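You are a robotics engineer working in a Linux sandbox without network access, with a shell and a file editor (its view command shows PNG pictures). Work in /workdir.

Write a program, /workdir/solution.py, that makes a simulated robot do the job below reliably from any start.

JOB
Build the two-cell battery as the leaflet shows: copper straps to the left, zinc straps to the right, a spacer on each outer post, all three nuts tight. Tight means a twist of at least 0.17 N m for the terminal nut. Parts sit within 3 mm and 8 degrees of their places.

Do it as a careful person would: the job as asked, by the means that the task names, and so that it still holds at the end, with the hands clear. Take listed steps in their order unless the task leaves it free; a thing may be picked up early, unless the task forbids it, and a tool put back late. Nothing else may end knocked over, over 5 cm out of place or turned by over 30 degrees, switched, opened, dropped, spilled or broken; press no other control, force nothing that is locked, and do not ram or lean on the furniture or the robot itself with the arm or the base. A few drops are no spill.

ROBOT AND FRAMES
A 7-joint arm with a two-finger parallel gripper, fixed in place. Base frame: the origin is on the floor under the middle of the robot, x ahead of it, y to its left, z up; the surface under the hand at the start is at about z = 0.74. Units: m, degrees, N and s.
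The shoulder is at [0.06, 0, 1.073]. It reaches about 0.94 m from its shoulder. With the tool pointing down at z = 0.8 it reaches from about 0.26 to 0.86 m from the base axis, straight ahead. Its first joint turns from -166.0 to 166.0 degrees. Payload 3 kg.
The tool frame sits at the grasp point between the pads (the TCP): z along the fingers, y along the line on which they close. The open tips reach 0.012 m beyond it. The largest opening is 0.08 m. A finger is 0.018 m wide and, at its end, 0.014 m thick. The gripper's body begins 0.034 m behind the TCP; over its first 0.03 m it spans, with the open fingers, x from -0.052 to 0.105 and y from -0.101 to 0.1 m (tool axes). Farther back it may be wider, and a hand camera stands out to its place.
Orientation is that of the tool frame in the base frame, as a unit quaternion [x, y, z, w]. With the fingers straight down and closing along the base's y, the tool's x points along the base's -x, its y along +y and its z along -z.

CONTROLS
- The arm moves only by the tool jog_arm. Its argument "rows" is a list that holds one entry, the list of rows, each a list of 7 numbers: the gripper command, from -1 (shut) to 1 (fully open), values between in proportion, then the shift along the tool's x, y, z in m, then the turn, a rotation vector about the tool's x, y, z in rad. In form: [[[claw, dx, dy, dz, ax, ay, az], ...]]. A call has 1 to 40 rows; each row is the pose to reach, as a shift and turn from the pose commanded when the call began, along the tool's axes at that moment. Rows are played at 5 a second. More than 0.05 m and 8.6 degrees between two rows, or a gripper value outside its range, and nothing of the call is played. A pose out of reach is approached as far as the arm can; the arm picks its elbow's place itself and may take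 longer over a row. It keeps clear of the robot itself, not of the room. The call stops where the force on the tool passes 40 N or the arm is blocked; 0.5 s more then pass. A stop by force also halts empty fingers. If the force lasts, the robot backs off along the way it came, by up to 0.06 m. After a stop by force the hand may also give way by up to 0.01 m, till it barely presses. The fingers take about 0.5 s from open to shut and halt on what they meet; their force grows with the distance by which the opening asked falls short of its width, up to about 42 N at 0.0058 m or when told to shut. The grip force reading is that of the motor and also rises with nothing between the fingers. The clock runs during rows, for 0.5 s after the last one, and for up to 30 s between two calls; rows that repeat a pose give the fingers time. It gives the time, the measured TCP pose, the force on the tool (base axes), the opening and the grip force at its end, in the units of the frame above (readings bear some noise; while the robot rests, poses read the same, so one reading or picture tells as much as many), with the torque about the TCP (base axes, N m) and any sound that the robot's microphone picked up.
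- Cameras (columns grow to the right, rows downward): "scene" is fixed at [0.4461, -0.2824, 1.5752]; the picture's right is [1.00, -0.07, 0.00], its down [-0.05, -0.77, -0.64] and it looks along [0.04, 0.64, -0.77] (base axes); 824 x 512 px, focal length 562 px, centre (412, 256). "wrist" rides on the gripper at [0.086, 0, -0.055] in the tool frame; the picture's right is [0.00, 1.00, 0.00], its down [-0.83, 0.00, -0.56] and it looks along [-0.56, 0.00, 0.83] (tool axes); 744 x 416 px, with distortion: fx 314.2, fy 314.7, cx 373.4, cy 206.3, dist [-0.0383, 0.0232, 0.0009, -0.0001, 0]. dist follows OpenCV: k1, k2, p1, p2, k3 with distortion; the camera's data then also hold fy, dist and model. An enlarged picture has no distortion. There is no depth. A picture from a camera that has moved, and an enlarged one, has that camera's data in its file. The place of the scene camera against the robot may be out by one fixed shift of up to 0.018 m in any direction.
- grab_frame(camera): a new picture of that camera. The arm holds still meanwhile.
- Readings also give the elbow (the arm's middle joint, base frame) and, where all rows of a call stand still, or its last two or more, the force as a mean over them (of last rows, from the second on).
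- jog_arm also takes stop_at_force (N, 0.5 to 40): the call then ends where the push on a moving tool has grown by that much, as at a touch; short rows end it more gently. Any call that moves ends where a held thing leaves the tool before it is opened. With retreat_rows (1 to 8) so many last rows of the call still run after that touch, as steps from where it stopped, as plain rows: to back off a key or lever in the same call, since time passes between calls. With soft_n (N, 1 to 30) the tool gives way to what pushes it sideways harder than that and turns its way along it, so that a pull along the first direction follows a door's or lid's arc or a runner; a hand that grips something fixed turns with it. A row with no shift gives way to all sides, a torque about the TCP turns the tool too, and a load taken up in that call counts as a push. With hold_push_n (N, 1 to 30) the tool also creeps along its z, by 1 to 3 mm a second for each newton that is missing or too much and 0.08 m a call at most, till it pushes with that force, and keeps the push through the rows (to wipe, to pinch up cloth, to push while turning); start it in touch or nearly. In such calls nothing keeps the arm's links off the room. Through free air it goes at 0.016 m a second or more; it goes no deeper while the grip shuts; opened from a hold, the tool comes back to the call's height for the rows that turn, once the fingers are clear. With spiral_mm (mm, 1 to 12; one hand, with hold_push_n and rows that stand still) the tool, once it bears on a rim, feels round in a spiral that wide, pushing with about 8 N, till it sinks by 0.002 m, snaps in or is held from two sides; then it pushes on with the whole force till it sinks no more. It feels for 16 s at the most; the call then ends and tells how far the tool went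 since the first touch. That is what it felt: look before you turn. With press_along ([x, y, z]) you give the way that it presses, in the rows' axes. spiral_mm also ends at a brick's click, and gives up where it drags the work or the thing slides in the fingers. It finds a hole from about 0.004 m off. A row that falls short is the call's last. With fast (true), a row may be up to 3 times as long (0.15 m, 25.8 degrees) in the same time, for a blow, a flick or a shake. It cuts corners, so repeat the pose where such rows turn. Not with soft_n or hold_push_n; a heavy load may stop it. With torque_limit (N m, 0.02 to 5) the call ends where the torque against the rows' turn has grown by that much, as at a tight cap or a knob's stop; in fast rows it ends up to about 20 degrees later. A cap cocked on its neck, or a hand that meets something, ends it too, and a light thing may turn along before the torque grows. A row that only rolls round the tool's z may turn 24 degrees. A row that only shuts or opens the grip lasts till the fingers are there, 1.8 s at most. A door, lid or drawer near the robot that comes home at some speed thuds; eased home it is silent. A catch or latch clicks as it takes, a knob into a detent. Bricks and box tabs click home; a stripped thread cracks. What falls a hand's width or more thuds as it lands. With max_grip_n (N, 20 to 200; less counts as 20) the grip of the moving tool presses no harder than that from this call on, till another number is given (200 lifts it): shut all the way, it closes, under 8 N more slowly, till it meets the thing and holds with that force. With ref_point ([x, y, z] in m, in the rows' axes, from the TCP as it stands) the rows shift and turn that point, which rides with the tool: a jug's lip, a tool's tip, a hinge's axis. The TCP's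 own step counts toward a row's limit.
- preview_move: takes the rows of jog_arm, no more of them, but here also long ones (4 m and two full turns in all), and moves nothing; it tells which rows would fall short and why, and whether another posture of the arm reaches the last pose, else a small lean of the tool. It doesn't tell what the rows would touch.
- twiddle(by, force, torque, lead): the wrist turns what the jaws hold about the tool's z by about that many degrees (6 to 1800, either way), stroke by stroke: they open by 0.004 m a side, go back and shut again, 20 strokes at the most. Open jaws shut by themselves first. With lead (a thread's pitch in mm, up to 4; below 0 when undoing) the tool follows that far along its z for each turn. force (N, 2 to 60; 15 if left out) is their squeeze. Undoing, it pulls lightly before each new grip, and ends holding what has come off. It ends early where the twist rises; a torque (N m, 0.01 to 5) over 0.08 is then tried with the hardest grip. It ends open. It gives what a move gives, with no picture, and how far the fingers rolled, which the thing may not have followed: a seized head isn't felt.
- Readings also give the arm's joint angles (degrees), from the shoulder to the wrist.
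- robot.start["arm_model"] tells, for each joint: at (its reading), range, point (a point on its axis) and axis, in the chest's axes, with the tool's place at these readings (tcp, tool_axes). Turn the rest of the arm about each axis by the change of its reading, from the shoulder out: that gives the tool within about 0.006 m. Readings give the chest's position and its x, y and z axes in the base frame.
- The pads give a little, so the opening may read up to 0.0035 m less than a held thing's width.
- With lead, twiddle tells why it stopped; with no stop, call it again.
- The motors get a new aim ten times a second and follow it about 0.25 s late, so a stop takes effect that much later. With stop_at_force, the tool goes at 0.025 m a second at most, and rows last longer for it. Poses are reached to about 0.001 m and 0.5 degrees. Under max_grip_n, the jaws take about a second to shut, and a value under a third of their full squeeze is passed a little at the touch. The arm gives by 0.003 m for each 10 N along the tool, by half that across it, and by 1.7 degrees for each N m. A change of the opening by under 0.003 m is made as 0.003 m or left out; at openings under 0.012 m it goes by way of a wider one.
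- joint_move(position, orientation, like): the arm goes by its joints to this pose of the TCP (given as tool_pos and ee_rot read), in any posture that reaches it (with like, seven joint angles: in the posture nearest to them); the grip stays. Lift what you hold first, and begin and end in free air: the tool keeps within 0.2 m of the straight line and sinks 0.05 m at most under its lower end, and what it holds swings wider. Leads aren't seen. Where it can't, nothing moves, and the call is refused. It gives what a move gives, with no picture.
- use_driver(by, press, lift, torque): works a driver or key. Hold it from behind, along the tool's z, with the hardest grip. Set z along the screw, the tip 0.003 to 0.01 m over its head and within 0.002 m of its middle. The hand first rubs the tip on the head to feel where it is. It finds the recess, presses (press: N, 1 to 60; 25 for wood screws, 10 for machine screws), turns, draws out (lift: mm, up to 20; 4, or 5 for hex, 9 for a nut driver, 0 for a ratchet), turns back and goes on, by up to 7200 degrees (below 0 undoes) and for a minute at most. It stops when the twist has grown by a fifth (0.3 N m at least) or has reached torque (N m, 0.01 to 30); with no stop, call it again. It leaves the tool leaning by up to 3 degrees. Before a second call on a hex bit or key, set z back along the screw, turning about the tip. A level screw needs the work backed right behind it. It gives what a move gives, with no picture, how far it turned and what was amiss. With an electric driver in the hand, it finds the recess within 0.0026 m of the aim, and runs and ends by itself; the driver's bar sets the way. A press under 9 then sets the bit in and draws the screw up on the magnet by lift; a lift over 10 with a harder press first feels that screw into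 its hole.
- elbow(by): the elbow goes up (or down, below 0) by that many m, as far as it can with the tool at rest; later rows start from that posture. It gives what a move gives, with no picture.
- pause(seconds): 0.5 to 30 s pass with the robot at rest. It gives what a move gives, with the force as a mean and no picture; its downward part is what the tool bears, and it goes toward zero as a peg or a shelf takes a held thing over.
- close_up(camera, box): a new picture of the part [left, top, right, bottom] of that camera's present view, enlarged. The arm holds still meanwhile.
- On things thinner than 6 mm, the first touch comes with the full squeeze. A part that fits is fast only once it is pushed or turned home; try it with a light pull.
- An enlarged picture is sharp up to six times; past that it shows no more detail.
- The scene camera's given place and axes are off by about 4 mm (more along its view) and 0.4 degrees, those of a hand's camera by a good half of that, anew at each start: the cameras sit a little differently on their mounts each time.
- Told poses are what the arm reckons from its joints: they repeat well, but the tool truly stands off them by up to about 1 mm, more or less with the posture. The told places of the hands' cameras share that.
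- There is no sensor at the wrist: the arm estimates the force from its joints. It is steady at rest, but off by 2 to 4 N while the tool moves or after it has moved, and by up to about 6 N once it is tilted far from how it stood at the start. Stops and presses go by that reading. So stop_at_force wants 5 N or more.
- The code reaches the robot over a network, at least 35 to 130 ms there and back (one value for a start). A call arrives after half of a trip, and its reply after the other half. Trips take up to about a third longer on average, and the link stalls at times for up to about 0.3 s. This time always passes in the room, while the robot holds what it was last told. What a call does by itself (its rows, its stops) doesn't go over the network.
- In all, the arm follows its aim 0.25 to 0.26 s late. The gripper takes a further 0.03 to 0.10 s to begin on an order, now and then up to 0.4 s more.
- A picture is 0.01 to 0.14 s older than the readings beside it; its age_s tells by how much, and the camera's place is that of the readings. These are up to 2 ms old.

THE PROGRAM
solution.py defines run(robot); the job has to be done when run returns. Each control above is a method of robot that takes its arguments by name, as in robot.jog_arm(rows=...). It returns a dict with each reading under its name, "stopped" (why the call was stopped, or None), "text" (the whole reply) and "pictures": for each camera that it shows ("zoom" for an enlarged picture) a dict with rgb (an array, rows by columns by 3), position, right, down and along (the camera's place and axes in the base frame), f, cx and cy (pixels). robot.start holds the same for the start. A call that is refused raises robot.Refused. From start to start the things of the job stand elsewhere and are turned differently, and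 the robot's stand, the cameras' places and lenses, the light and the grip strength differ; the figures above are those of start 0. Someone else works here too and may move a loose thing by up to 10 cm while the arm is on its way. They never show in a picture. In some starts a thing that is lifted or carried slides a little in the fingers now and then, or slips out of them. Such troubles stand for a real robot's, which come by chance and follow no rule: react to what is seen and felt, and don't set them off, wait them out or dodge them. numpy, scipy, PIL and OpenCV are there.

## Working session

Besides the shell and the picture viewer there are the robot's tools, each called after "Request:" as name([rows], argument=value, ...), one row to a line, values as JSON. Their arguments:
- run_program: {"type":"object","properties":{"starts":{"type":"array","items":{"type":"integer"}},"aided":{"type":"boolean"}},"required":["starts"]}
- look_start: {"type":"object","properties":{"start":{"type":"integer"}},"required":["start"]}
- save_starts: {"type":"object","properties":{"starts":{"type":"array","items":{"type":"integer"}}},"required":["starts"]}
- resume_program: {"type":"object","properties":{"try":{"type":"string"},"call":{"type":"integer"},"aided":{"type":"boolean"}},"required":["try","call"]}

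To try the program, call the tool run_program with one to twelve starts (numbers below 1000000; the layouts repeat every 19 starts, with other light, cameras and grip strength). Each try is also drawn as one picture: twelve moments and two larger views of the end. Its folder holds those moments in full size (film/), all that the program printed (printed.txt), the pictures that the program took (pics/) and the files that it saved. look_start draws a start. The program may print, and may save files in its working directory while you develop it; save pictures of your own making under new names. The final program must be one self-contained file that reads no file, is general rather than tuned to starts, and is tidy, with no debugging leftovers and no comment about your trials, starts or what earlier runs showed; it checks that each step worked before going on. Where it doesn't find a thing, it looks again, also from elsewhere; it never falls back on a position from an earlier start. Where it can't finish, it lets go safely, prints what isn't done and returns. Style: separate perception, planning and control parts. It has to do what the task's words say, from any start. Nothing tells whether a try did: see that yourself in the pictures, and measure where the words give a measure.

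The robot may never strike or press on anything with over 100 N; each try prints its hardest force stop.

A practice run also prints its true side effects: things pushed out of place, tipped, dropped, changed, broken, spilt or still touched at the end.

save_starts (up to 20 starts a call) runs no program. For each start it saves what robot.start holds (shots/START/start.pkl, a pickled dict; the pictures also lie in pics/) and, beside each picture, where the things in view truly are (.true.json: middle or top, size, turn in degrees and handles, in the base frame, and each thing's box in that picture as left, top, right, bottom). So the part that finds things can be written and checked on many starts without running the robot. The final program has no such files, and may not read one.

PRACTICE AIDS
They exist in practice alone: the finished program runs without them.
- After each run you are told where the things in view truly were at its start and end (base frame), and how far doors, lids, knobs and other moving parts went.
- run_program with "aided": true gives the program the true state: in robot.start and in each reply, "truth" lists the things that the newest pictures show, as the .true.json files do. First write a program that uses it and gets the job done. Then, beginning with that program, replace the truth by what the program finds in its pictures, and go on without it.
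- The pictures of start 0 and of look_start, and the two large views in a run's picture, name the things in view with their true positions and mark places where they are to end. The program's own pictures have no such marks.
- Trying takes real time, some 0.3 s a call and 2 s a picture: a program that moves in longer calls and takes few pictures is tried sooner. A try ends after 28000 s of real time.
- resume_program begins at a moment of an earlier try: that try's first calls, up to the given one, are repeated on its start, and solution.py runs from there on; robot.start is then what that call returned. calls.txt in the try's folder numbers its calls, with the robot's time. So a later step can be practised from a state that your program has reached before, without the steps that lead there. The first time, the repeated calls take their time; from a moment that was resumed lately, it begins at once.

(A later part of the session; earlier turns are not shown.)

```bash
cd /workdir; cut -c1-220 runs/039_start188/log.txt | head -200
```

```text
#1 jog n=12  t=3 p=[0.318, 0.3322, 1.2529] F=[0.2, 0.3, 1.1] M=-0.31 g=0 w=0.0800 j=[68, -19, -13, 110, -4, 96, 4]  
#2 look v000 f=311
#3 jog n=15  t=7 p=[0.6135, 0.218, 1.0278] F=[0.3, 0.4, 1.8] M=0.01 g=0 w=0.0800 j=[50, 24, -31, 94, 4, 83, -27]  
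#4 look v001 f=311
#5 jog n=11  t=10 p=[0.4374, 0.3924, 1.0278] F=[0.5, -1.2, 0.2] M=-0.23 g=0 w=0.0800 j=[68, 14, -24, 105, 5, 81, -3]  
#6 look v002 f=311
#7 jog n=11  t=13 p=[0.2636, 0.569, 1.0272] F=[1.7, -0.9, 0.8] M=-0.03 g=0 w=0.0800 j=[78, 23, -12, 91, 12, 84, 18]  
#8 look v003 f=311
#9 jog n=8  t=16 p=[0.378, 0.6819, 1.0093] F=[-0.9, -0.1, 1.2] M=-0.20 g=0 w=0.0800 j=[72, 48, -14, 55, 12, 82, 15]  
#10 look v004 f=311
#11 jog n=11  t=19 p=[0.5762, 0.5302, 1.0215] F=[-0.3, 0.6, 0.3] M=0.05 g=0 w=0.0800 j=[51, 56, -14, 38, 11, 98, -2]  
#12 look v005 f=311
#13 jog n=11  t=22 p=[0.7268, 0.3326, 1.0106] F=[0.5, 1.1, -0.1] M=-0.13 g=0 w=0.0800 j=[38, 46, -20, 60, 13, 80, -24]  
#14 look v006 f=311
  search base  q0.80 s3.4 [0.531 0.488 0.739] l0  | q0.79 s3.4 [0.531 0.488 0.739] l0 
#15 jog n=16  t=32 p=[0.5309, 0.4876, 0.9684] F=[1.3, 0.1, -0.6] M=-0.06 g=0 w=0.0800 j=[72, 32, -32, 94, 19, 60, 74]  
#16 look v007 f=311
#17 jog n=16  t=36 p=[0.5313, 0.488, 0.9691] F=[0.0, 0.6, 0.1] M=-0.05 g=0 w=0.0800 j=[62, 30, -19, 94, 11, 58, -7]  
#18 look v008 f=311
#19 jog n=16  t=40 p=[0.531, 0.4883, 0.9681] F=[1.0, 0.6, 0.1] M=0.00 g=0 w=0.0800 j=[51, 28, -6, 94, 3, 58, -87]  
#20 look v009 f=311
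  fit_shape leaflet q0.72 s1.59 moved [-18.3 15.1 0.2] rot [ 0.9  0.  -1.3] lean 35.6 TRUTH d=[11.1 -4.3 -0.6] tilt 0
  search rod block  q0.84 s4.0 [0.795 0.393 0.74 ] l0 TRUTH d=[1.9 0.2 0.3] tilt 0 | q0.84 s4.0 [0.795 0.393 0.74 ] l0 TRUTH d=[1.9 0.2 0.3] tilt 0
  search parts board  q0.76 s3.9 [0.529 0.362 0.74 ] l0 TRUTH d=[1.1 0.3 -0.1] tilt 0 | q0.68 s3.9 [0.529 0.362 0.74 ] l0 TRUTH d=[1.2 0.3 -0.0] tilt 0 | q0.50 s3.8 [0.474 0.411 0.74 ] l0 TRUTH d=[-53.8 49.4 0.2] tilt 0
  search copper sleeve  q0.79 s2.9 [0.49  0.763 0.74 ] l0 TRUTH d=[1.8 0.4 0.2] tilt 0 dyaw -0.9 | q0.78 s3.2 [0.373 0.575 0.74 ] l0 TRUTH d=[1.3 0.8 -0.3] tilt 0 dyaw 0.6 | q0.59 s2.6 [0.49  0.763 0.74 ] l0 TRUTH d=[10.
  search porous pot  q0.82 s2.4 [0.641 0.191 0.74 ] l0 TRUTH d=[1.6 -0.4 0.6] tilt 0 | q0.81 s2.7 [0.313 0.498 0.741] l0 TRUTH d=[1.8 0.5 1.8] tilt 0
  search zinc rod  q0.75 s3.3 [0.759 0.388 0.745] l0 TRUTH d=[1.6 -0.0 0.7] tilt 0 dyaw 0.1 | q0.73 s3.2 [0.791 0.429 0.745] l0 TRUTH d=[1.4 0.1 0.8] tilt 0 dyaw 0.0
  search nut  q0.85 s3.5 [0.396 0.322 0.74 ] l0 TRUTH d=[0.6 0.6 0.1] tilt 0 | q0.85 s3.5 [0.396 0.322 0.74 ] l0 TRUTH d=[0.7 0.5 0.1] tilt 0 | q0.83 s3.4 [0.503 0.372 0.748] l0 TRUTH d=[0.9 -0.1 -0.1] tilt 0 | q0.83 s3.
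  search spacer  q0.82 s4.0 [0.567 0.329 0.756] l0 TRUTH d=[1.7 -0.1 0.0] tilt 0 | q0.80 s3.7 [0.604 0.296 0.756] l0 TRUTH d=[1.1 0.5 0.0] tilt 0 | q0.63 s2.0 [0.57  0.397 0.748] l15 TRUTH d=[4.8 67.3 -7.6] tilt 0 | q0.5
  search jar  q0.77 s2.4 [0.197 0.607 0.74 ] l0 TRUTH d=[2.0 0.6 0.1] tilt 0 | q0.68 s4.0 [0.313 0.755 0.741] l0 TRUTH d=[1.1 0.6 0.6] tilt 0
== left jar direct cost 2.1 depth 0.0180 off 0.0030 tilt 0/0 roll 43/55 r 0.62 at [0.197 0.607 0.74 ]  [real 196 cpu 46 s 369 MB]
#21 jog n=19  t=74 p=[0.1957, 0.61, 0.8471] F=[0.8, 0.3, 1.6] M=0.16 g=0 w=0.0800 j=[78, 31, 0, 111, 0, 38, -42]  
#22 look v010 f=645
  locate jar q0.77 s1.00 moved [-0.2 0.2 -0.0] rot [0.1 0.1 0. ] lean 0.2 TRUTH d=[1.8 0.8 0.1] tilt 0
#23 jog n=3  t=76 p=[0.1957, 0.6099, 0.8469] F=[0.5, 0.4, 2.1] M=-0.19 g=0 w=0.0690 j=[77, 31, 0, 111, 0, 38, -43]  
#24 jog n=14 {'stop_at_force': 8.0} t=79 p=[0.1956, 0.6094, 0.7912] F=[1.5, 0.0, 1.6] M=-0.12 g=0 w=0.0690 j=[77, 37, 1, 110, 0, 33, -43]  
#25 jog n=1 {'max_grip_n': 22.0} t=80 p=[0.1956, 0.6094, 0.7917] F=[0.7, 0.9, 1.5] M=-0.29 g=22 w=0.0580 j=[77, 37, 0, 110, 0, 33, -42]  
#26 jog n=23  t=86 p=[0.4931, 0.5242, 0.9334] F=[-0.5, -0.1, 0.2] M=-0.04 g=22 w=0.0580 j=[57, 31, -8, 95, 4, 54, -57]  
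#27 look v011 f=463
  locate_held jar q0.81 s0.80 moved [0.6 0.1 0.1] rot [ 0.1 -0.   3.2] lean 0.4 TRUTH d=[0.6 0.4 -0.5] tilt 1
#28 jog n=5  t=87 p=[0.4932, 0.5252, 0.9323] F=[1.3, 0.1, -1.3] M=-0.04 g=22 w=0.0580 j=[57, 32, -8, 95, 5, 54, -54]  
#29 jog n=2  t=88 p=[0.4932, 0.5252, 0.9323] F=[1.3, 0.0, -1.1] M=-0.04 g=22 w=0.0580 j=[57, 32, -8, 95, 5, 54, -54]  
#30 jog n=26 {'stop_at_force': 8.0} t=94 p=[0.4936, 0.5248, 0.8172] F=[0.5, -0.2, 1.0] M=0.08 g=22 w=0.0580 j=[57, 42, -7, 96, 7, 42, -56]  
#31 jog n=17 {'stop_at_force': 8.0} t=98 p=[0.4934, 0.5249, 0.804] F=[0.8, -0.1, 0.5] M=0.07 g=22 w=0.0580 j=[57, 44, -7, 95, 7, 42, -55]  
#32 jog n=1  t=99 p=[0.4934, 0.5249, 0.8041] F=[0.9, -0.1, 1.3] M=0.05 g=0 w=0.0690 j=[57, 44, -7, 95, 7, 42, -55]  
#33 jog n=10 {'stop_at_force': 8.0} t=102 p=[0.4934, 0.5251, 0.8339] F=[0.7, -0.3, -1.5] M=-0.15 g=0 w=0.0690 j=[57, 41, -7, 95, 6, 45, -55]  
#34 jog n=4  t=103 p=[0.4935, 0.5251, 0.8593] F=[0.4, 0.8, -2.3] M=-0.33 g=0 w=0.0800 j=[58, 38, -9, 96, 7, 47, -55]  
#35 look v012 f=648
  locate jar q0.89 s0.91 moved [-0.1 -0.8 0.6] rot [-0.1  0.   0. ] lean 0.1 TRUTH d=[1.7 0.4 0.6] tilt 0
  SITS left jar [-0.7 -0.5 0.6] lean 0.1 yaw 0.0
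  SITS left jar [-0.7 -0.5 0.6] lean 0.1 yaw 0.0
== right jar direct cost 2.6 depth 0.0180 off 0.0030 tilt 0/0 roll 19/63 r 0.79 at [0.313 0.755 0.741]  [real 259 cpu 49 s 369 MB]
#36 jog n=22  t=110 p=[0.3137, 0.7514, 0.8488] F=[1.2, -0.1, 2.4] M=-0.07 g=0 w=0.0800 j=[74, 65, -6, 49, 6, 67, -20]  
#37 look v013 f=657
  locate jar q0.81 s1.00 moved [-0.3 0.2 -0.4] rot [ 0.2 -0.1  0. ] lean 0.2 TRUTH d=[0.9 0.8 0.2] tilt 0
#38 jog n=3  t=112 p=[0.3128, 0.7517, 0.8481] F=[0.3, 0.7, 0.6] M=0.05 g=0 w=0.0699 j=[74, 64, -6, 50, 6, 66, -20]  
#39 jog n=15 {'stop_at_force': 8.0} t=116 p=[0.3132, 0.7521, 0.792] F=[-0.3, 0.2, 1.7] M=0.26 g=0 w=0.0699 j=[74, 71, -5, 47, 6, 63, -21]  
#40 jog n=1 {'max_grip_n': 22.0} t=117 p=[0.3132, 0.7522, 0.7921] F=[-0.3, 0.2, 1.6] M=0.29 g=22 w=0.0582 j=[74, 71, -5, 47, 6, 63, -21]  
#41 jog n=26  t=123 p=[0.5652, 0.4473, 0.9316] F=[-0.2, 1.4, -1.4] M=-0.01 g=22 w=0.0582 j=[50, 30, -10, 97, 6, 52, -67]  
#42 look v014 f=472
  locate_held jar q0.79 s0.77 moved [0.8 -0.3 0.1] rot [ 0.1 -0.1 -3.4] lean 0.5 TRUTH d=[1.4 0.9 0.7] tilt 0
#43 jog n=5  t=124 p=[0.5649, 0.4487, 0.9313] F=[0.2, 0.5, -0.5] M=0.01 g=22 w=0.0582 j=[50, 31, -9, 96, 6, 54, -70]  
#44 jog n=2  t=125 p=[0.565, 0.4487, 0.9321] F=[0.4, 0.6, -1.4] M=-0.05 g=22 w=0.0582 j=[50, 31, -9, 96, 6, 54, -70]  
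#45 jog n=26 {'stop_at_force': 8.0} t=131 p=[0.5662, 0.4488, 0.8174] F=[0.0, 0.5, 1.0] M=-0.08 g=22 w=0.0582 j=[49, 42, -9, 96, 8, 42, -72]  
#46 jog n=2  t=132 p=[0.5661, 0.4488, 0.8175] F=[0.1, 0.5, 1.3] M=-0.07 g=21 w=0.0582 j=[49, 42, -9, 96, 8, 42, -72]  
#47 jog n=17 {'stop_at_force': 8.0} t=136 p=[0.5654, 0.4492, 0.8042] F=[1.2, -0.6, 1.5] M=-0.08 g=22 w=0.0582 j=[49, 43, -8, 96, 8, 41, -72]  
#48 jog n=1  t=137 p=[0.5654, 0.4493, 0.8043] F=[1.0, -0.7, 2.3] M=-0.08 g=0 w=0.0690 j=[49, 43, -8, 96, 8, 41, -72]  
#49 jog n=10 {'stop_at_force': 8.0} t=140 p=[0.5653, 0.4488, 0.8342] F=[0.8, 0.4, -1.6] M=-0.15 g=0 w=0.0690 j=[49, 40, -8, 97, 8, 44, -71]  
#50 jog n=4  t=141 p=[0.5655, 0.4492, 0.859] F=[0.2, -0.2, -1.1] M=-0.18 g=0 w=0.0800 j=[49, 37, -8, 97, 7, 46, -71]  
#51 look v015 f=653
  locate jar q0.88 s0.77 moved [-0.1 -0.1 0.5] rot [0.  0.1 0. ] lean 0.1 TRUTH d=[1.3 0.3 0.6] tilt 0
  SITS right jar [-0.2 0.0 0.5] lean 0.1 yaw 0.0
  SITS right jar [-0.2 0.0 0.5] lean 0.1 yaw 0.0
== left copper sleeve direct cost 1.7 depth 0.0130 off 0.0000 tilt 0/0 roll 145/-50 r 0.65 at [0.373 0.575 0.74 ]  [real 322 cpu 55 s 369 MB]
#52 jog n=28  t=152 p=[0.372, 0.5753, 0.8633] F=[1.4, -0.6, 1.4] M=0.08 g=0 w=0.0800 j=[52, 34, 11, 104, -10, 43, -139]  
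#53 look v016 f=692
  locate copper sleeve q0.89 s0.87 moved [-0.3 0.3 0.5] rot [-0.1  0.3 -0.1] lean 0.1 TRUTH d=[1.0 1.1 0.1] tilt 0 dyaw 0.4
#54 jog n=3  t=154 p=[0.3727, 0.575, 0.8646] F=[1.4, 1.0, 0.4] M=-0.13 g=0 w=0.0600 j=[51, 34, 11, 103, -9, 44, -139]  
#55 jog n=15 {'stop_at_force': 8.0} t=157 p=[0.3725, 0.5754, 0.8086] F=[0.5, -0.7, 1.8] M=-0.05 g=0 w=0.0600 j=[53, 40, 9, 102, -10, 38, -139]  
#56 jog n=1 {'max_grip_n': 22.0} t=159 p=[0.3728, 0.5754, 0.8086] F=[0.6, 0.4, 1.0] M=-0.10 g=21 w=0.0483 j=[52, 40, 10, 102, -9, 38, -139]  
INJECT at 0.031
!! left copper sleeve: the part slipped out of the fingers
#58 jog n=1  t=164 p=[0.3727, 0.5759, 0.8717] F=[0.7, -0.5, -0.9] M=0.06 g=0 w=0.0099 j=[51, 33, 12, 103, -8, 44, -140]  
#59 jog n=10 {'stop_at_force': 8.0} t=167 p=[0.3729, 0.5755, 0.901] F=[0.7, 0.3, -1.3] M=-0.29 g=0 w=0.0099 j=[50, 30, 12, 103, -8, 47, -140]  
#60 jog n=19  t=172 p=[0.3648, 0.5708, 0.9529] F=[-0.6, 1.0, 0.2] M=-0.13 g=0 w=0.0800 j=[64, 31, -5, 91, 9, 70, -34]  
#61 jog n=10  t=174 p=[0.3598, 0.5689, 0.98] F=[0.0, -0.5, 0.2] M=-0.06 g=0 w=0.0800 j=[70, 33, -13, 84, 16, 82, 22]  
#62 look v017 f=311
#63 jog n=16  t=178 p=[0.3799, 0.5634, 0.979] F=[1.1, -0.2, 0.6] M=-0.14 g=0 w=0.0800 j=[70, 29, -6, 91, -14, 72, -52]  
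#64 look v018 f=311
  locate rod block q0.80 s0.34 moved [0.2 -0.1 -0.4] rot [0.1 0.1 0.1] lean 0.0 
  locate parts board q0.82 s1.13 moved [0.1 -0.4 -0.7] rot [-0.  0. -0.] lean 0.0 TRUTH d=[1.2 -0.0 -0.9] tilt 0
  locate copper sleeve q0.79 s1.37 moved [-0.0 0.3 -0.0] rot [ 0.  -0.  -0.1] lean 0.1 TRUTH d=[1.8 0.8 0.2] tilt 0 dyaw -1.0
  locate porous pot q0.00 s0.00 moved [0.0 0.0 -0.1] rot [ 0.1 -0.  -0. ] lean 0.0 TRUTH d=[1.6 -0.4 0.5] tilt 0
  locate porous pot q0.74 s2.00 moved [-0.6 -0.2 0.0] rot [ 0.1  0.  -0. ] lean 0.1 TRUTH d=[1.2 0.3 1.9] tilt 0
  locate zinc rod q0.87 s0.03 moved [0.1 -0.2 -0.2] rot [ 0.  -0.1 -0. ] lean 0.0 TRUTH d=[1.6 -0.2 0.5] tilt 0 dyaw 0.1
  locate zinc rod q0.00 s0.00 moved [0.0 0.0 -0.3] rot [ 0.  -0.1 -0. ] lean 0.0 TRUTH d=[1.4 0.1 0.5] tilt 0 dyaw 0.0
  locate nut q0.88 s0.84 moved [0.1 -0.2 -0.7] rot [ 0.  0. -0.] lean 0.0 TRUTH d=[0.7 0.4 -0.5] tilt 0
  locate nut q0.86 s0.86 moved [-0.0 0.1 0.1] rot [ 0.  0. -0.] lean 0.0 TRUTH d=[0.9 0.0 -0.1] tilt 0
  locate nut q0.84 s1.78 moved [0.4 -0.1 -1.3] rot [-0.  0. -0.] lean 0.0 TRUTH d=[1.7 -0.1 -1.1] tilt 0
  locate spacer q0.80 s0.98 moved [-0.2 -0.1 -0.1] rot [-0.  0.  0.] lean 0.0 TRUTH d=[1.5 -0.2 -0.0] tilt 0
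  locate spacer q0.72 s0.98 moved [-0.5 -0.2 -0.1] rot [0. 0. 0.] lean 0.0 TRUTH d=[0.6 0.3 -0.1] tilt 0
  search copper sleeve anyhow q0.79 s1.8 [0.372 0.576 0.739] l0 TRUTH d=[1.2 0.3 -0.8] tilt 0 dyaw -0.3 | q0.54 s1.9 [0.372 0.576 0.739] l0 TRUTH d=[-6.1 -8.5 -1.1] tilt 0 dyaw -39.8 | q0.49 s1.2 [0.371 0.576 0.807] l153
== left copper sleeve direct cost 1.7 depth 0.0130 off 0.0000 tilt 0/0 roll 143/-50 r 0.66 at [0.372 0.576 0.739]  [real 376 cpu 71 s 424 MB]
#65 jog n=21  t=198 p=[0.3716, 0.5763, 0.8631] F=[0.1, -0.4, 1.7] M=0.07 g=0 w=0.0800 j=[50, 34, 12, 103, -10, 44, -137]  
#66 look v019 f=691
  locate copper sleeve q0.89 s0.87 moved [-0.6 0.2 0.8] rot [-0.1  0.1 -0.2] lean 0.1 TRUTH d=[0.6 0.4 -0.0] tilt 0 dyaw -0.4
#67 jog n=3  t=200 p=[0.3715, 0.5764, 0.8641] F=[1.2, 0.1, 0.8] M=-0.10 g=0 w=0.0600 j=[50, 34, 12, 103, -10, 44, -137]  
#68 jog n=15 {'stop_at_force': 8.0} t=203 p=[0.3721, 0.5763, 0.8087] F=[-0.3, -0.1, 1.5] M=0.03 g=0 w=0.0600 j=[52, 40, 11, 102, -10, 39, -137]  
#69 jog n=1 {'max_grip_n': 22.0} t=205 p=[0.372, 0.5763, 0.8089] F=[-0.5, -0.7, 1.3] M=0.09 g=22 w=0.0483 j=[52, 40, 11, 102, -10, 39, -137]  
#70 jog n=30  t=211 p=[0.4433, 0.5458, 0.9491] F=[-0.2, -0.4, -1.1] M=-0.30 g=21 w=0.0483 j=[61, 28, -7, 98, 4, 54, -34]  
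#71 jog n=14  t=215 p=[0.4948, 0.5221, 0.9489] F=[-0.3, 1.0, -0.9] M=-0.09 g=22 w=0.0483 j=[68, 32, -21, 95, 13, 56, 42]  
#72 look v020 f=483
  locate_held copper sleeve q0.82 s0.72 moved [1.1 0.3 0.4] rot [ 0.1 -0.1 -0. ] lean 0.2 TRUTH d=[0.7 -0.3 0.4] tilt 0 dyaw 0.2
#73 jog n=2  t=216 p=[0.4939, 0.5225, 0.9486] F=[0.5, 0.5, 0.3] M=0.11 g=22 w=0.0483 j=[68, 32, -21, 95, 13, 56, 43]  
#74 jog n=2  t=217 p=[0.4936, 0.5216, 0.9485] F=[0.5, -0.5, 0.2] M=-0.21 g=22 w=0.0483 j=[68, 31, -21, 95, 13, 56, 43]  
#75 jog n=21 {'stop_at_force': 8.0} t=222 p=[0.4937, 0.5213, 0.8596] F=[1.0, -0.9, -0.1] M=0.10 g=22 w=0.0483 j=[67, 39, -20, 96, 17, 48, 40]  
#76 look v021 f=480
  locate_held copper sleeve q0.71 s0.72 moved [-0.1 -0.3 0.0] rot [-0.1 -0.  -0.1] lean 0.4 TRUTH d=[1.5 0.3 0.1] tilt 1 dyaw 0.2
  fit_shape post q0.77 s0.72 moved [0.0 -0.2 -0.1] rot [-0.  0. -0.] lean 0.0 
#77 jog n=6  t=224 p=[0.4931, 0.5218, 0.8469] F=[2.0, -0.3, 0.6] M=-0.19 g=22 w=0.0483 j=[67, 40, -19, 96, 17, 46, 40]  
#78 jog n=2  t=225 p=[0.4943, 0.5224, 0.8466] F=[1.6, 0.1, 0.2] M=-0.22 g=22 w=0.0483 j=[67, 41, -19, 96, 17, 46, 40]  
#79 look v022 f=480
  locate_held copper sleeve q0.71 s0.72 moved [-0.1 0.3 -0.1] rot [ 0.  -0.1  0. ] lean 0.2 TRUTH d=[1.2 -0.2 -0.1] tilt 0 dyaw 0.2
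#80 jog n=10 {'stop_at_force': 8.0} t=227 p=[0.4939, 0.5219, 0.8397] F=[-0.8, 1.5, 0.8] M=0.05 g=22 w=0.0483 j=[67, 41, -19, 96, 17, 46, 40]  
#81 look v023 f=480
  locate_held copper sleeve q0.70 s0.70 moved [-0.1 -0.1 -0.3] rot [ 0.2 -0.2  0.2] lean 0.1 TRUTH d=[0.9 0.0 -0.1] tilt 0 dyaw -0.2
#82 jog n=19 {'stop_at_force': 8.0} t=232 p=[0.4938, 0.5223, 0.825] F=[1.4, 0.1, 2.1] M=-0.12 g=22 w=0.0483 j=[66, 43, -18, 96, 18, 44, 40]  
#83 jog n=1  t=233 p=[0.4937, 0.5222, 0.824] F=[1.5, 0.5, 1.3] M=-0.03 g=0 w=0.0593 j=[66, 43, -18, 96, 18, 44, 40]  
#84 jog n=10 {'stop_at_force': 8.0} t=236 p=[0.4934, 0.5215, 0.8541] F=[0.7, 0.0, -0.5] M=-0.30 g=0 w=0.0593 j=[67, 40, -19, 96, 17, 47, 41]  
#85 jog n=4  t=237 p=[0.4934, 0.5218, 0.8793] F=[-0.2, 0.0, -0.4] M=-0.21 g=0 w=0.0800 j=[67, 37, -20, 96, 16, 49, 41]  
#86 look v024 f=690
  locate copper sleeve q0.73 s0.80 moved [0.1 0.5 0.6] rot [-0.  -0.1 -0.2] lean 0.1 TRUTH d=[0.8 -0.0 0.6] tilt 0 dyaw -0.3
  SITS left copper sleeve [0.3 -0.5 0.6] lean 0.1 yaw -0.2
  SITS left copper sleeve [0.3 -0.5 0.6] lean 0.1 yaw -0.2
== right copper sleeve STAGE copper sleeve 0>0 cost 10.1 depth 0.0101 off 0.0010 tilt 30/30 roll -1/29 r 0.87 at [0.49  0.763 0.74 ]  [real 445 cpu 76 s 424 MB]
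#87 jog n=22  t=246 p=[0.4747, 0.7382, 0.8598] F=[1.3, 0.4, 0.6] M=0.08 g=0 w=0.0800 j=[64, 59, -5, 69, 8, 22, -3]  
#88 look v025 f=577
  locate copper sleeve q0.82 s0.80 moved [-0.2 -0.3 0.0] rot [0.2 0.1 0.7] lean 0.2 TRUTH d=[1.7 0.4 0.1] tilt 0 dyaw -0.4
#89 jog n=3  t=247 p=[0.4751, 0.7382, 0.8601] F=[0.3, 0.7, -1.1] M=-0.05 g=0 w=0.0600 j=[64, 59, -4, 69, 7, 22, -5]  
#90 jog n=15 {'stop_at_force': 8.0} t=251 p=[0.4891, 0.7618, 0.812] F=[0.3, -0.1, -1.2] M=-0.03 g=0 w=0.0600 j=[63, 73, -4, 49, 7, 27, -3]  
#91 jog n=1 {'max_grip_n': 22.0} t=252 p=[0.489, 0.7618, 0.812] F=[0.9, 0.0, -1.3] M=-0.06 g=23 w=0.0485 j=[63, 73, -4, 49, 7, 27, -3]  
#92 jog n=23  t=257 p=[0.213, 0.6027, 0.9522] F=[0.5, 2.8, 0.1] M=-0.15 g=23 w=0.0485 j=[44, 17, 33, 128, 27, 14, -56]  
#93 look v026 f=364
  locate_held copper sleeve q0.83 s0.40 moved [0.8 -0.6 0.6] rot [-0.4 -0.4  0.2] lean 0.6 TRUTH d=[1.7 0.9 -0.0] tilt 0 dyaw 0.1
#94 jog n=2  t=258 p=[0.2121, 0.603, 0.952] F=[0.2, 1.9, 0.0] M=-0.02 g=22 w=0.0485 j=[44, 17, 33, 128, 28, 13, -57]  
#95 jog n=2  t=259 p=[0.2121, 0.603, 0.952] F=[0.2, 1.9, -0.2] M=-0.03 g=23 w=0.0485 j=[44, 17, 33, 128, 28, 13, -57]  
#96 jog n=30 {'stop_at_force': 8.0} t=266 p=[0.2115, 0.6036, 0.8172] F=[0.3, 1.4, 1.2] M=-0.09 g=23 w=0.0485 j=[44, 38, 34, 125, 31, -4, -68]  
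#97 jog n=2  t=267 p=[0.2111, 0.603, 0.8173] F=[0.5, 1.1, 0.8] M=-0.13 g=22 w=0.0485 j=[46, 37, 32, 125, 31, -3, -68]  
#98 jog n=2  t=268 p=[0.2111, 0.603, 0.8172] F=[0.5, 1.1, 0.8] M=-0.13 g=22 w=0.0485 j=[46, 37, 32, 125, 31, -3, -68]  
#99 jog n=15 {'stop_at_force': 8.0} t=271 p=[0.2117, 0.603, 0.8114] F=[-0.8, 1.6, 1.5] M=-0.05 g=23 w=0.0485 j=[46, 38, 32, 124, 31, -4, -68] STOP stopped in row 12: the force on the tool changed by as much as was asked;
#100 jog n=1  t=272 p=[0.2117, 0.603, 0.8114] F=[0.1, 0.8, 1.2] M=-0.21 g=0 w=0.0587 j=[45, 38, 33, 125, 30, -4, -68]  
#101 jog n=10 {'stop_at_force': 8.0} t=274 p=[0.2153, 0.588, 0.8374] F=[0.4, 1.9, -0.9] M=-0.13 g=0 w=0.0587 j=[42, 33, 36, 128, 31, -3, -68]  
#102 jog n=4  t=276 p=[0.2191, 0.5766, 0.8587] F=[-0.7, 1.6, -0.7] M=-0.26 g=0 w=0.0796 j=[38, 29, 38, 131, 32, -1, -68]  
#103 look v027 f=568
  locate copper sleeve q0.85 s0.80 moved [0.3 1.0 -0.1] rot [ 0.1  0.1 -0.1] lean 0.1 TRUTH d=[1.8 1.4 -0.1] tilt 0 dyaw -0.1
== right copper sleeve direct cost 1.4 depth 0.0130 off 0.0000 tilt 0/0 roll 59/-87 r 0.62 at [0.213 0.605 0.74 ]  [real 494 cpu 79 s 424 MB]
#104 jog n=20  t=282 p=[0.2125, 0.6045, 0.8638] F=[1.0, 0.0, 1.6] M=-0.03 g=0 w=0.0796 j=[64, 29, 12, 111, -9, 41, -53]  
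#105 look v028 f=637
  locate copper sleeve q0.94 s0.80 moved [-0.5 -0.4 0.3] rot [-0.   0.1  0. ] lean 0.2 TRUTH d=[1.3 1.0 0.2] tilt 0 dyaw -0.1
#106 jog n=3  t=284 p=[0.2125, 0.6044, 0.8639] F=[0.9, -0.1, 1.7] M=-0.03 g=0 w=0.0596 j=[64, 29, 12, 111, -9, 41, -53]  
#107 jog n=14 {'stop_at_force': 8.0} t=287 p=[0.2123, 0.6044, 0.8094] F=[1.7, -0.2, 0.1] M=-0.10 g=0 w=0.0596 j=[66, 36, 10, 110, -10, 35, -53]  
#108 jog n=1 {'max_grip_n': 22.0} t=288 p=[0.2121, 0.6042, 0.8093] F=[1.1, -0.4, 0.4] M=-0.01 g=23 w=0.0488 j=[66, 36, 10, 110, -10, 35, -53]  
#109 jog n=29  t=295 p=[0.448, 0.5012, 0.9477] F=[-0.2, 0.4, -1.3] M=-0.27 g=22 w=0.0488 j=[61, 23, -10, 107, 5, 51, 34]  
#110 jog n=10  t=297 p=[0.5652, 0.4514, 0.948] F=[-0.3, 1.0, -0.2] M=0.03 g=22 w=0.0488 j=[60, 31, -22, 95, 14, 56, 79]  
#111 look v029 f=494
  locate_held copper sleeve q0.84 s0.68 moved [-0.3 0.8 -0.0] rot [ 0.2  0.1 -0.1] lean 0.2 TRUTH d=[0.8 0.4 -0.1] tilt 0 dyaw -0.1
#112 jog n=2  t=298 p=[0.566, 0.4504, 0.949] F=[0.0, 2.1, -1.5] M=-0.18 g=22 w=0.0488 j=[60, 31, -22, 95, 14, 56, 79]  
#113 jog n=21 {'stop_at_force': 8.0} t=303 p=[0.5657, 0.4507, 0.8598] F=[0.0, 0.9, 0.8] M=-0.02 g=22 w=0.0488 j=[58, 39, -19, 97, 17, 47, 77]  
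#114 look v030 f=491
  locate_held copper sleeve q0.78 s0.64 moved [0.2 -0.3 -0.0] rot [-0.   0.   0.1] lean 0.3 TRUTH d=[1.5 -0.4 0.8] tilt 0 dyaw -0.1
  fit_shape post q0.79 s0.46 moved [-0.2 -0.3 0.1] rot [0. 0. 0.] lean 0.0 
#115 jog n=6  t=305 p=[0.5652, 0.4512, 0.8467] F=[0.8, -0.3, 0.5] M=0.04 g=22 w=0.0488 j=[58, 40, -18, 97, 17, 45, 77]  
#116 jog n=2  t=306 p=[0.565, 0.4502, 0.8475] F=[0.5, -0.6, 0.6] M=-0.22 g=22 w=0.0488 j=[58, 40, -19, 97, 17, 46, 77]  
#117 look v031 f=494
  locate_held copper sleeve q0.77 s0.62 moved [-0.3 0.0 -0.1] rot [-0.1  0.   0.1] lean 0.2 TRUTH d=[0.4 -0.1 0.3] tilt 0 dyaw -0.1
#118 jog n=10 {'stop_at_force': 8.0} t=309 p=[0.565, 0.4503, 0.8408] F=[-0.1, 0.0, 0.8] M=-0.07 g=22 w=0.0488 j=[58, 41, -18, 97, 17, 45, 77]  
#119 look v032 f=494
  locate_held copper sleeve q0.76 s0.60 moved [-0.2 0.0 0.0] rot [-0.1  0.   0.1] lean 0.3 TRUTH d=[0.5 -0.0 0.7] tilt 0 dyaw -0.0
#120 jog n=19 {'stop_at_force': 8.0} t=314 p=[0.5657, 0.4508, 0.8255] F=[0.2, -0.3, 1.3] M=0.08 g=22 w=0.0488 j=[57, 42, -18, 97, 18, 44, 76]  
#121 jog n=1  t=314 p=[0.5655, 0.4507, 0.8245] F=[0.0, -0.5, 1.6] M=-0.06 g=0 w=0.0587 j=[57, 42, -18, 96, 18, 44, 76]  
#122 jog n=10 {'stop_at_force': 8.0} t=317 p=[0.5656, 0.4507, 0.8549] F=[0.8, 0.1, -0.4] M=-0.34 g=0 w=0.0587 j=[58, 39, -18, 97, 16, 46, 77]  
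#123 jog n=4  t=318 p=[0.5653, 0.4506, 0.8798] F=[1.0, 0.6, -1.2] M=-0.26 g=0 w=0.0798 j=[58, 37, -19, 97, 16, 48, 78]  
#124 look v033 f=634
  locate copper sleeve q0.78 s0.73 moved [0.2 -0.2 0.5] rot [-0.  -0.   0.1] lean 0.0 TRUTH d=[1.4 -0.6 0.6] tilt 0 dyaw 0.0
  SITS right copper sleeve [-0.2 0.0 0.5] lean 0.0 yaw 0.1
  SITS right copper sleeve [-0.2 0.0 0.5] lean 0.0 yaw 0.1
== left porous pot direct cost 1.3 depth 0.0105 off 0.0000 tilt 0/0 roll 42/85 r 0.61 at [0.641 0.191 0.74 ]  [real 573 cpu 90 s 424 MB]
#125 jog n=27  t=335 p=[0.6413, 0.1904, 0.8799] F=[0.9, 0.0, 1.9] M=0.01 g=0 w=0.0798 j=[25, 26, -7, 114, 5, 41, -45]  
#126 look v034 f=772
  locate porous pot q0.88 s1.00 moved [-0.5 0.0 0.5] rot [ 0.2 -0.1 -0. ] lean 0.2 TRUTH d=[1.1 -0.4 1.1] tilt 0
  locate porous pot q0.92 s0.85 moved [-0.0 -0.0 -1.3] rot [-0.  0.  0.] lean 179.8 TRUTH d=[1.1 -0.4 -0.2] tilt 0
#127 jog n=3  t=336 p=[0.64, 0.1908, 0.8801] F=[1.7, 0.1, 1.9] M=-0.04 g=0 w=0.0547 j=[25, 25, -7, 114, 5, 41, -45]  
#128 jog n=15 {'stop_at_force': 8.0} t=340 p=[0.6405, 0.1909, 0.8248] F=[1.0, 0.5, 0.8] M=0.13 g=0 w=0.0446 j=[24, 32, -6, 114, 6, 35, -46]  
#129 jog n=1 {'max_grip_n': 22.0} t=341 p=[0.6405, 0.1909, 0.825] F=[1.0, 0.6, 0.7] M=0.12 g=23 w=0.0334 j=[24, 32, -6, 114, 6, 35, -46]  
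#130 jog n=24  t=347 p=[0.4933, 0.5214, 0.9642] F=[1.6, -0.7, -1.0] M=-0.16 g=23 w=0.0334 j=[42, 29, 10, 95, -6, 57, -81]  
#131 look v035 f=533
  locate_held porous pot q0.78 s0.78 moved [0.8 -0.1 -0.1] rot [-0.1  0.2 -0. ] lean 0.2 TRUTH d=[1.3 0.4 1.1] tilt 0
#132 jog n=2  t=348 p=[0.4938, 0.5222, 0.9643] F=[0.7, -0.9, -1.0] M=-0.18 g=23 w=0.0334 j=[42, 29, 10, 94, -6, 57, -81]  
#133 jog n=28 {'stop_at_force': 8.0} t=354 p=[0.4939, 0.5217, 0.8441] F=[0.6, -0.2, 1.1] M=-0.09 g=22 w=0.0334 j=[42, 39, 10, 97, -9, 44, -79]  
#134 jog n=2  t=355 p=[0.4937, 0.522, 0.8433] F=[1.2, 0.5, 1.2] M=-0.07 g=23 w=0.0334 j=[42, 40, 10, 97, -8, 45, -80]  
```

```bash
cd /workdir; grep -n -E "^== |^!! |INJECT|parts board|STOP" runs/039_start188/log.txt | cut -c1-260 | sed -n 1,200p
```

```text
24:  search parts board  q0.76 s3.9 [0.529 0.362 0.74 ] l0 TRUTH d=[1.1 0.3 -0.1] tilt 0 | q0.68 s3.9 [0.529 0.362 0.74 ] l0 TRUTH d=[1.2 0.3 -0.0] tilt 0 | q0.50 s3.8 [0.474 0.411 0.74 ] l0 TRUTH d=[-53.8 49.4 0.2] tilt 0
31:== left jar direct cost 2.1 depth 0.0180 off 0.0030 tilt 0/0 roll 43/55 r 0.62 at [0.197 0.607 0.74 ]  [real 196 cpu 46 s 369 MB]
52:== right jar direct cost 2.6 depth 0.0180 off 0.0030 tilt 0/0 roll 19/63 r 0.79 at [0.313 0.755 0.741]  [real 259 cpu 49 s 369 MB]
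74:== left copper sleeve direct cost 1.7 depth 0.0130 off 0.0000 tilt 0/0 roll 145/-50 r 0.65 at [0.373 0.575 0.74 ]  [real 322 cpu 55 s 369 MB]
81:INJECT at 0.031
82:!! left copper sleeve: the part slipped out of the fingers
91:  locate parts board q0.82 s1.13 moved [0.1 -0.4 -0.7] rot [-0.  0. -0.] lean 0.0 TRUTH d=[1.2 -0.0 -0.9] tilt 0
103:== left copper sleeve direct cost 1.7 depth 0.0130 off 0.0000 tilt 0/0 roll 143/-50 r 0.66 at [0.372 0.576 0.739]  [real 376 cpu 71 s 424 MB]
135:== right copper sleeve STAGE copper sleeve 0>0 cost 10.1 depth 0.0101 off 0.0010 tilt 30/30 roll -1/29 r 0.87 at [0.49  0.763 0.74 ]  [real 445 cpu 76 s 424 MB]
150:#99 jog n=15 {'stop_at_force': 8.0} t=271 p=[0.2117, 0.603, 0.8114] F=[-0.8, 1.6, 1.5] M=-0.05 g=23 w=0.0485 j=[46, 38, 32, 124, 31, -4, -68] STOP stopped in row 12: the force on the tool changed by as much as was asked; the commanded pose now lies on the 
156:== right copper sleeve direct cost 1.4 depth 0.0130 off 0.0000 tilt 0/0 roll 59/-87 r 0.62 at [0.213 0.605 0.74 ]  [real 494 cpu 79 s 424 MB]
187:== left porous pot direct cost 1.3 depth 0.0105 off 0.0000 tilt 0/0 roll 42/85 r 0.61 at [0.641 0.191 0.74 ]  [real 573 cpu 90 s 424 MB]
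211:== right porous pot direct cost 1.3 depth 0.0105 off 0.0000 tilt 0/0 roll 42/93 r 0.56 at [0.312 0.498 0.741]  [real 640 cpu 96 s 424 MB]
219:INJECT at 0.035
220:!! right porous pot: the part slipped out of the fingers
228:  locate parts board q0.81 s1.16 moved [0.1 0.3 0.3] rot [ 0.  -0.  -0.1] lean 0.0 TRUTH d=[1.3 0.3 -0.6] tilt 0
237:== right porous pot direct cost 1.3 depth 0.0105 off 0.0000 tilt 0/0 roll 42/93 r 0.56 at [0.312 0.499 0.742]  [real 694 cpu 106 s 424 MB]
259:== left spacer direct cost 1.9 depth 0.0055 off 0.0000 tilt 0/0 roll 17/51 r 0.62 at [0.604 0.295 0.756]  [real 750 cpu 109 s 424 MB]
283:== right spacer direct cost 1.9 depth 0.0055 off 0.0000 tilt 0/0 roll 12/52 r 0.60 at [0.567 0.329 0.756]  [real 802 cpu 112 s 424 MB]
290:INJECT at 0.121
291:!! right spacer: the part slipped out of the fingers
299:  locate parts board q0.82 s1.98 moved [-0.1 0.2 -0.2] rot [ 0. -0.  0.] lean 0.1 TRUTH d=[1.2 0.5 -0.8] tilt 0
306:== right spacer direct cost 1.7 depth 0.0041 off 0.0003 tilt 4/10 roll 20/37 r 0.60 at [0.567 0.329 0.757]  [real 841 cpu 119 s 424 MB]
310:== right spacer direct cost 2.0 depth 0.0035 off 0.0000 tilt 0/0 roll 50/52 r 0.60 at [0.567 0.328 0.756]  [real 855 cpu 121 s 424 MB]
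335:== left zinc rod direct cost 0.9 depth 0.0166 off 0.0003 tilt 10/10 roll 113/85 r 0.80 at [0.759 0.388 0.745]  [real 918 cpu 123 s 424 MB]
342:INJECT at 0.084
343:!! left zinc rod: the part slipped out of the fingers
353:  locate parts board q0.17 s0.92 moved [6.5 3.9 0.8] rot [-0.   0.1 -1.8] lean 0.0 TRUTH d=[22.7 35.4 -0.0] tilt 0
358:  search parts board anyhow 
378:  search parts board anyhow q0.84 s3.3 [0.514 0.332 0.739] l0 TRUTH d=[0.6 1.0 -0.7] tilt 0 | q0.71 s3.2 [0.514 0.332 0.739] l0 TRUTH d=[0.7 0.9 -0.8] tilt 0 | q0.49 s3.3 [0.572 0.32  0.74 ] l0 TRUTH d=[59.2 -11.0 -0.5] tilt 0
380:== left zinc rod direct cost 0.9 depth 0.0166 off 0.0003 tilt 10/10 roll 114/85 r 0.80 at [0.759 0.388 0.745]  [real 1043 cpu 154 s 424 MB]
412:== right zinc rod direct cost 2.4 depth 0.0156 off 0.0037 tilt 20/20 roll 156/138 r 0.84 at [0.791 0.429 0.745]  [real 1128 cpu 157 s 424 MB]
441:== left nut direct cost 0.3 depth 0.0105 off 0.0000 tilt 0/0 roll 42/66 r 0.56 at [0.492 0.352 0.748]  [real 1202 cpu 161 s 424 MB]
449:INJECT at 0.033
450:!! left nut: the part slipped out of the fingers
459:  locate parts board q0.82 s2.00 moved [0.0 0.1 0.2] rot [-0.   0.   0.1] lean 0.0 TRUTH d=[0.7 1.1 -0.5] tilt 0
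462:== left nut direct cost 0.2 depth 0.0130 off 0.0000 tilt 0/0 roll 37/66 r 0.56 at [0.492 0.351 0.749]  [real 1253 cpu 171 s 424 MB]
490:== middle nut direct cost 0.4 depth 0.0105 off 0.0000 tilt 0/0 roll 35/74 r 0.46 at [0.394 0.311 0.74 ]  [real 1317 cpu 175 s 424 MB]
518:== right nut direct cost 4.4 depth 0.0106 off 0.0092 tilt 20/20 roll -13/23 r 0.61 at [0.435 0.491 0.741]  [real 1368 cpu 179 s 424 MB]
526:INJECT at 0.087
527:!! right nut: the part slipped out of the fingers
535:  locate parts board q0.78 s1.48 moved [0.3 -0.5 -0.2] rot [ 0.  -0.  -0.1] lean 0.1 TRUTH d=[1.0 0.6 -0.7] tilt 0
537:== right nut direct cost 3.9 depth 0.0066 off 0.0003 tilt 25/10 roll -0/52 r 0.62 at [0.43  0.502 0.74 ]  [real 1410 cpu 188 s 424 MB]
542:== right nut direct cost 4.4 depth 0.0106 off 0.0092 tilt 20/20 roll -0/23 r 0.61 at [0.426 0.5   0.74 ]  [real 1425 cpu 191 s 424 MB]
572:!! The battery is built and its three nuts are tight.
```

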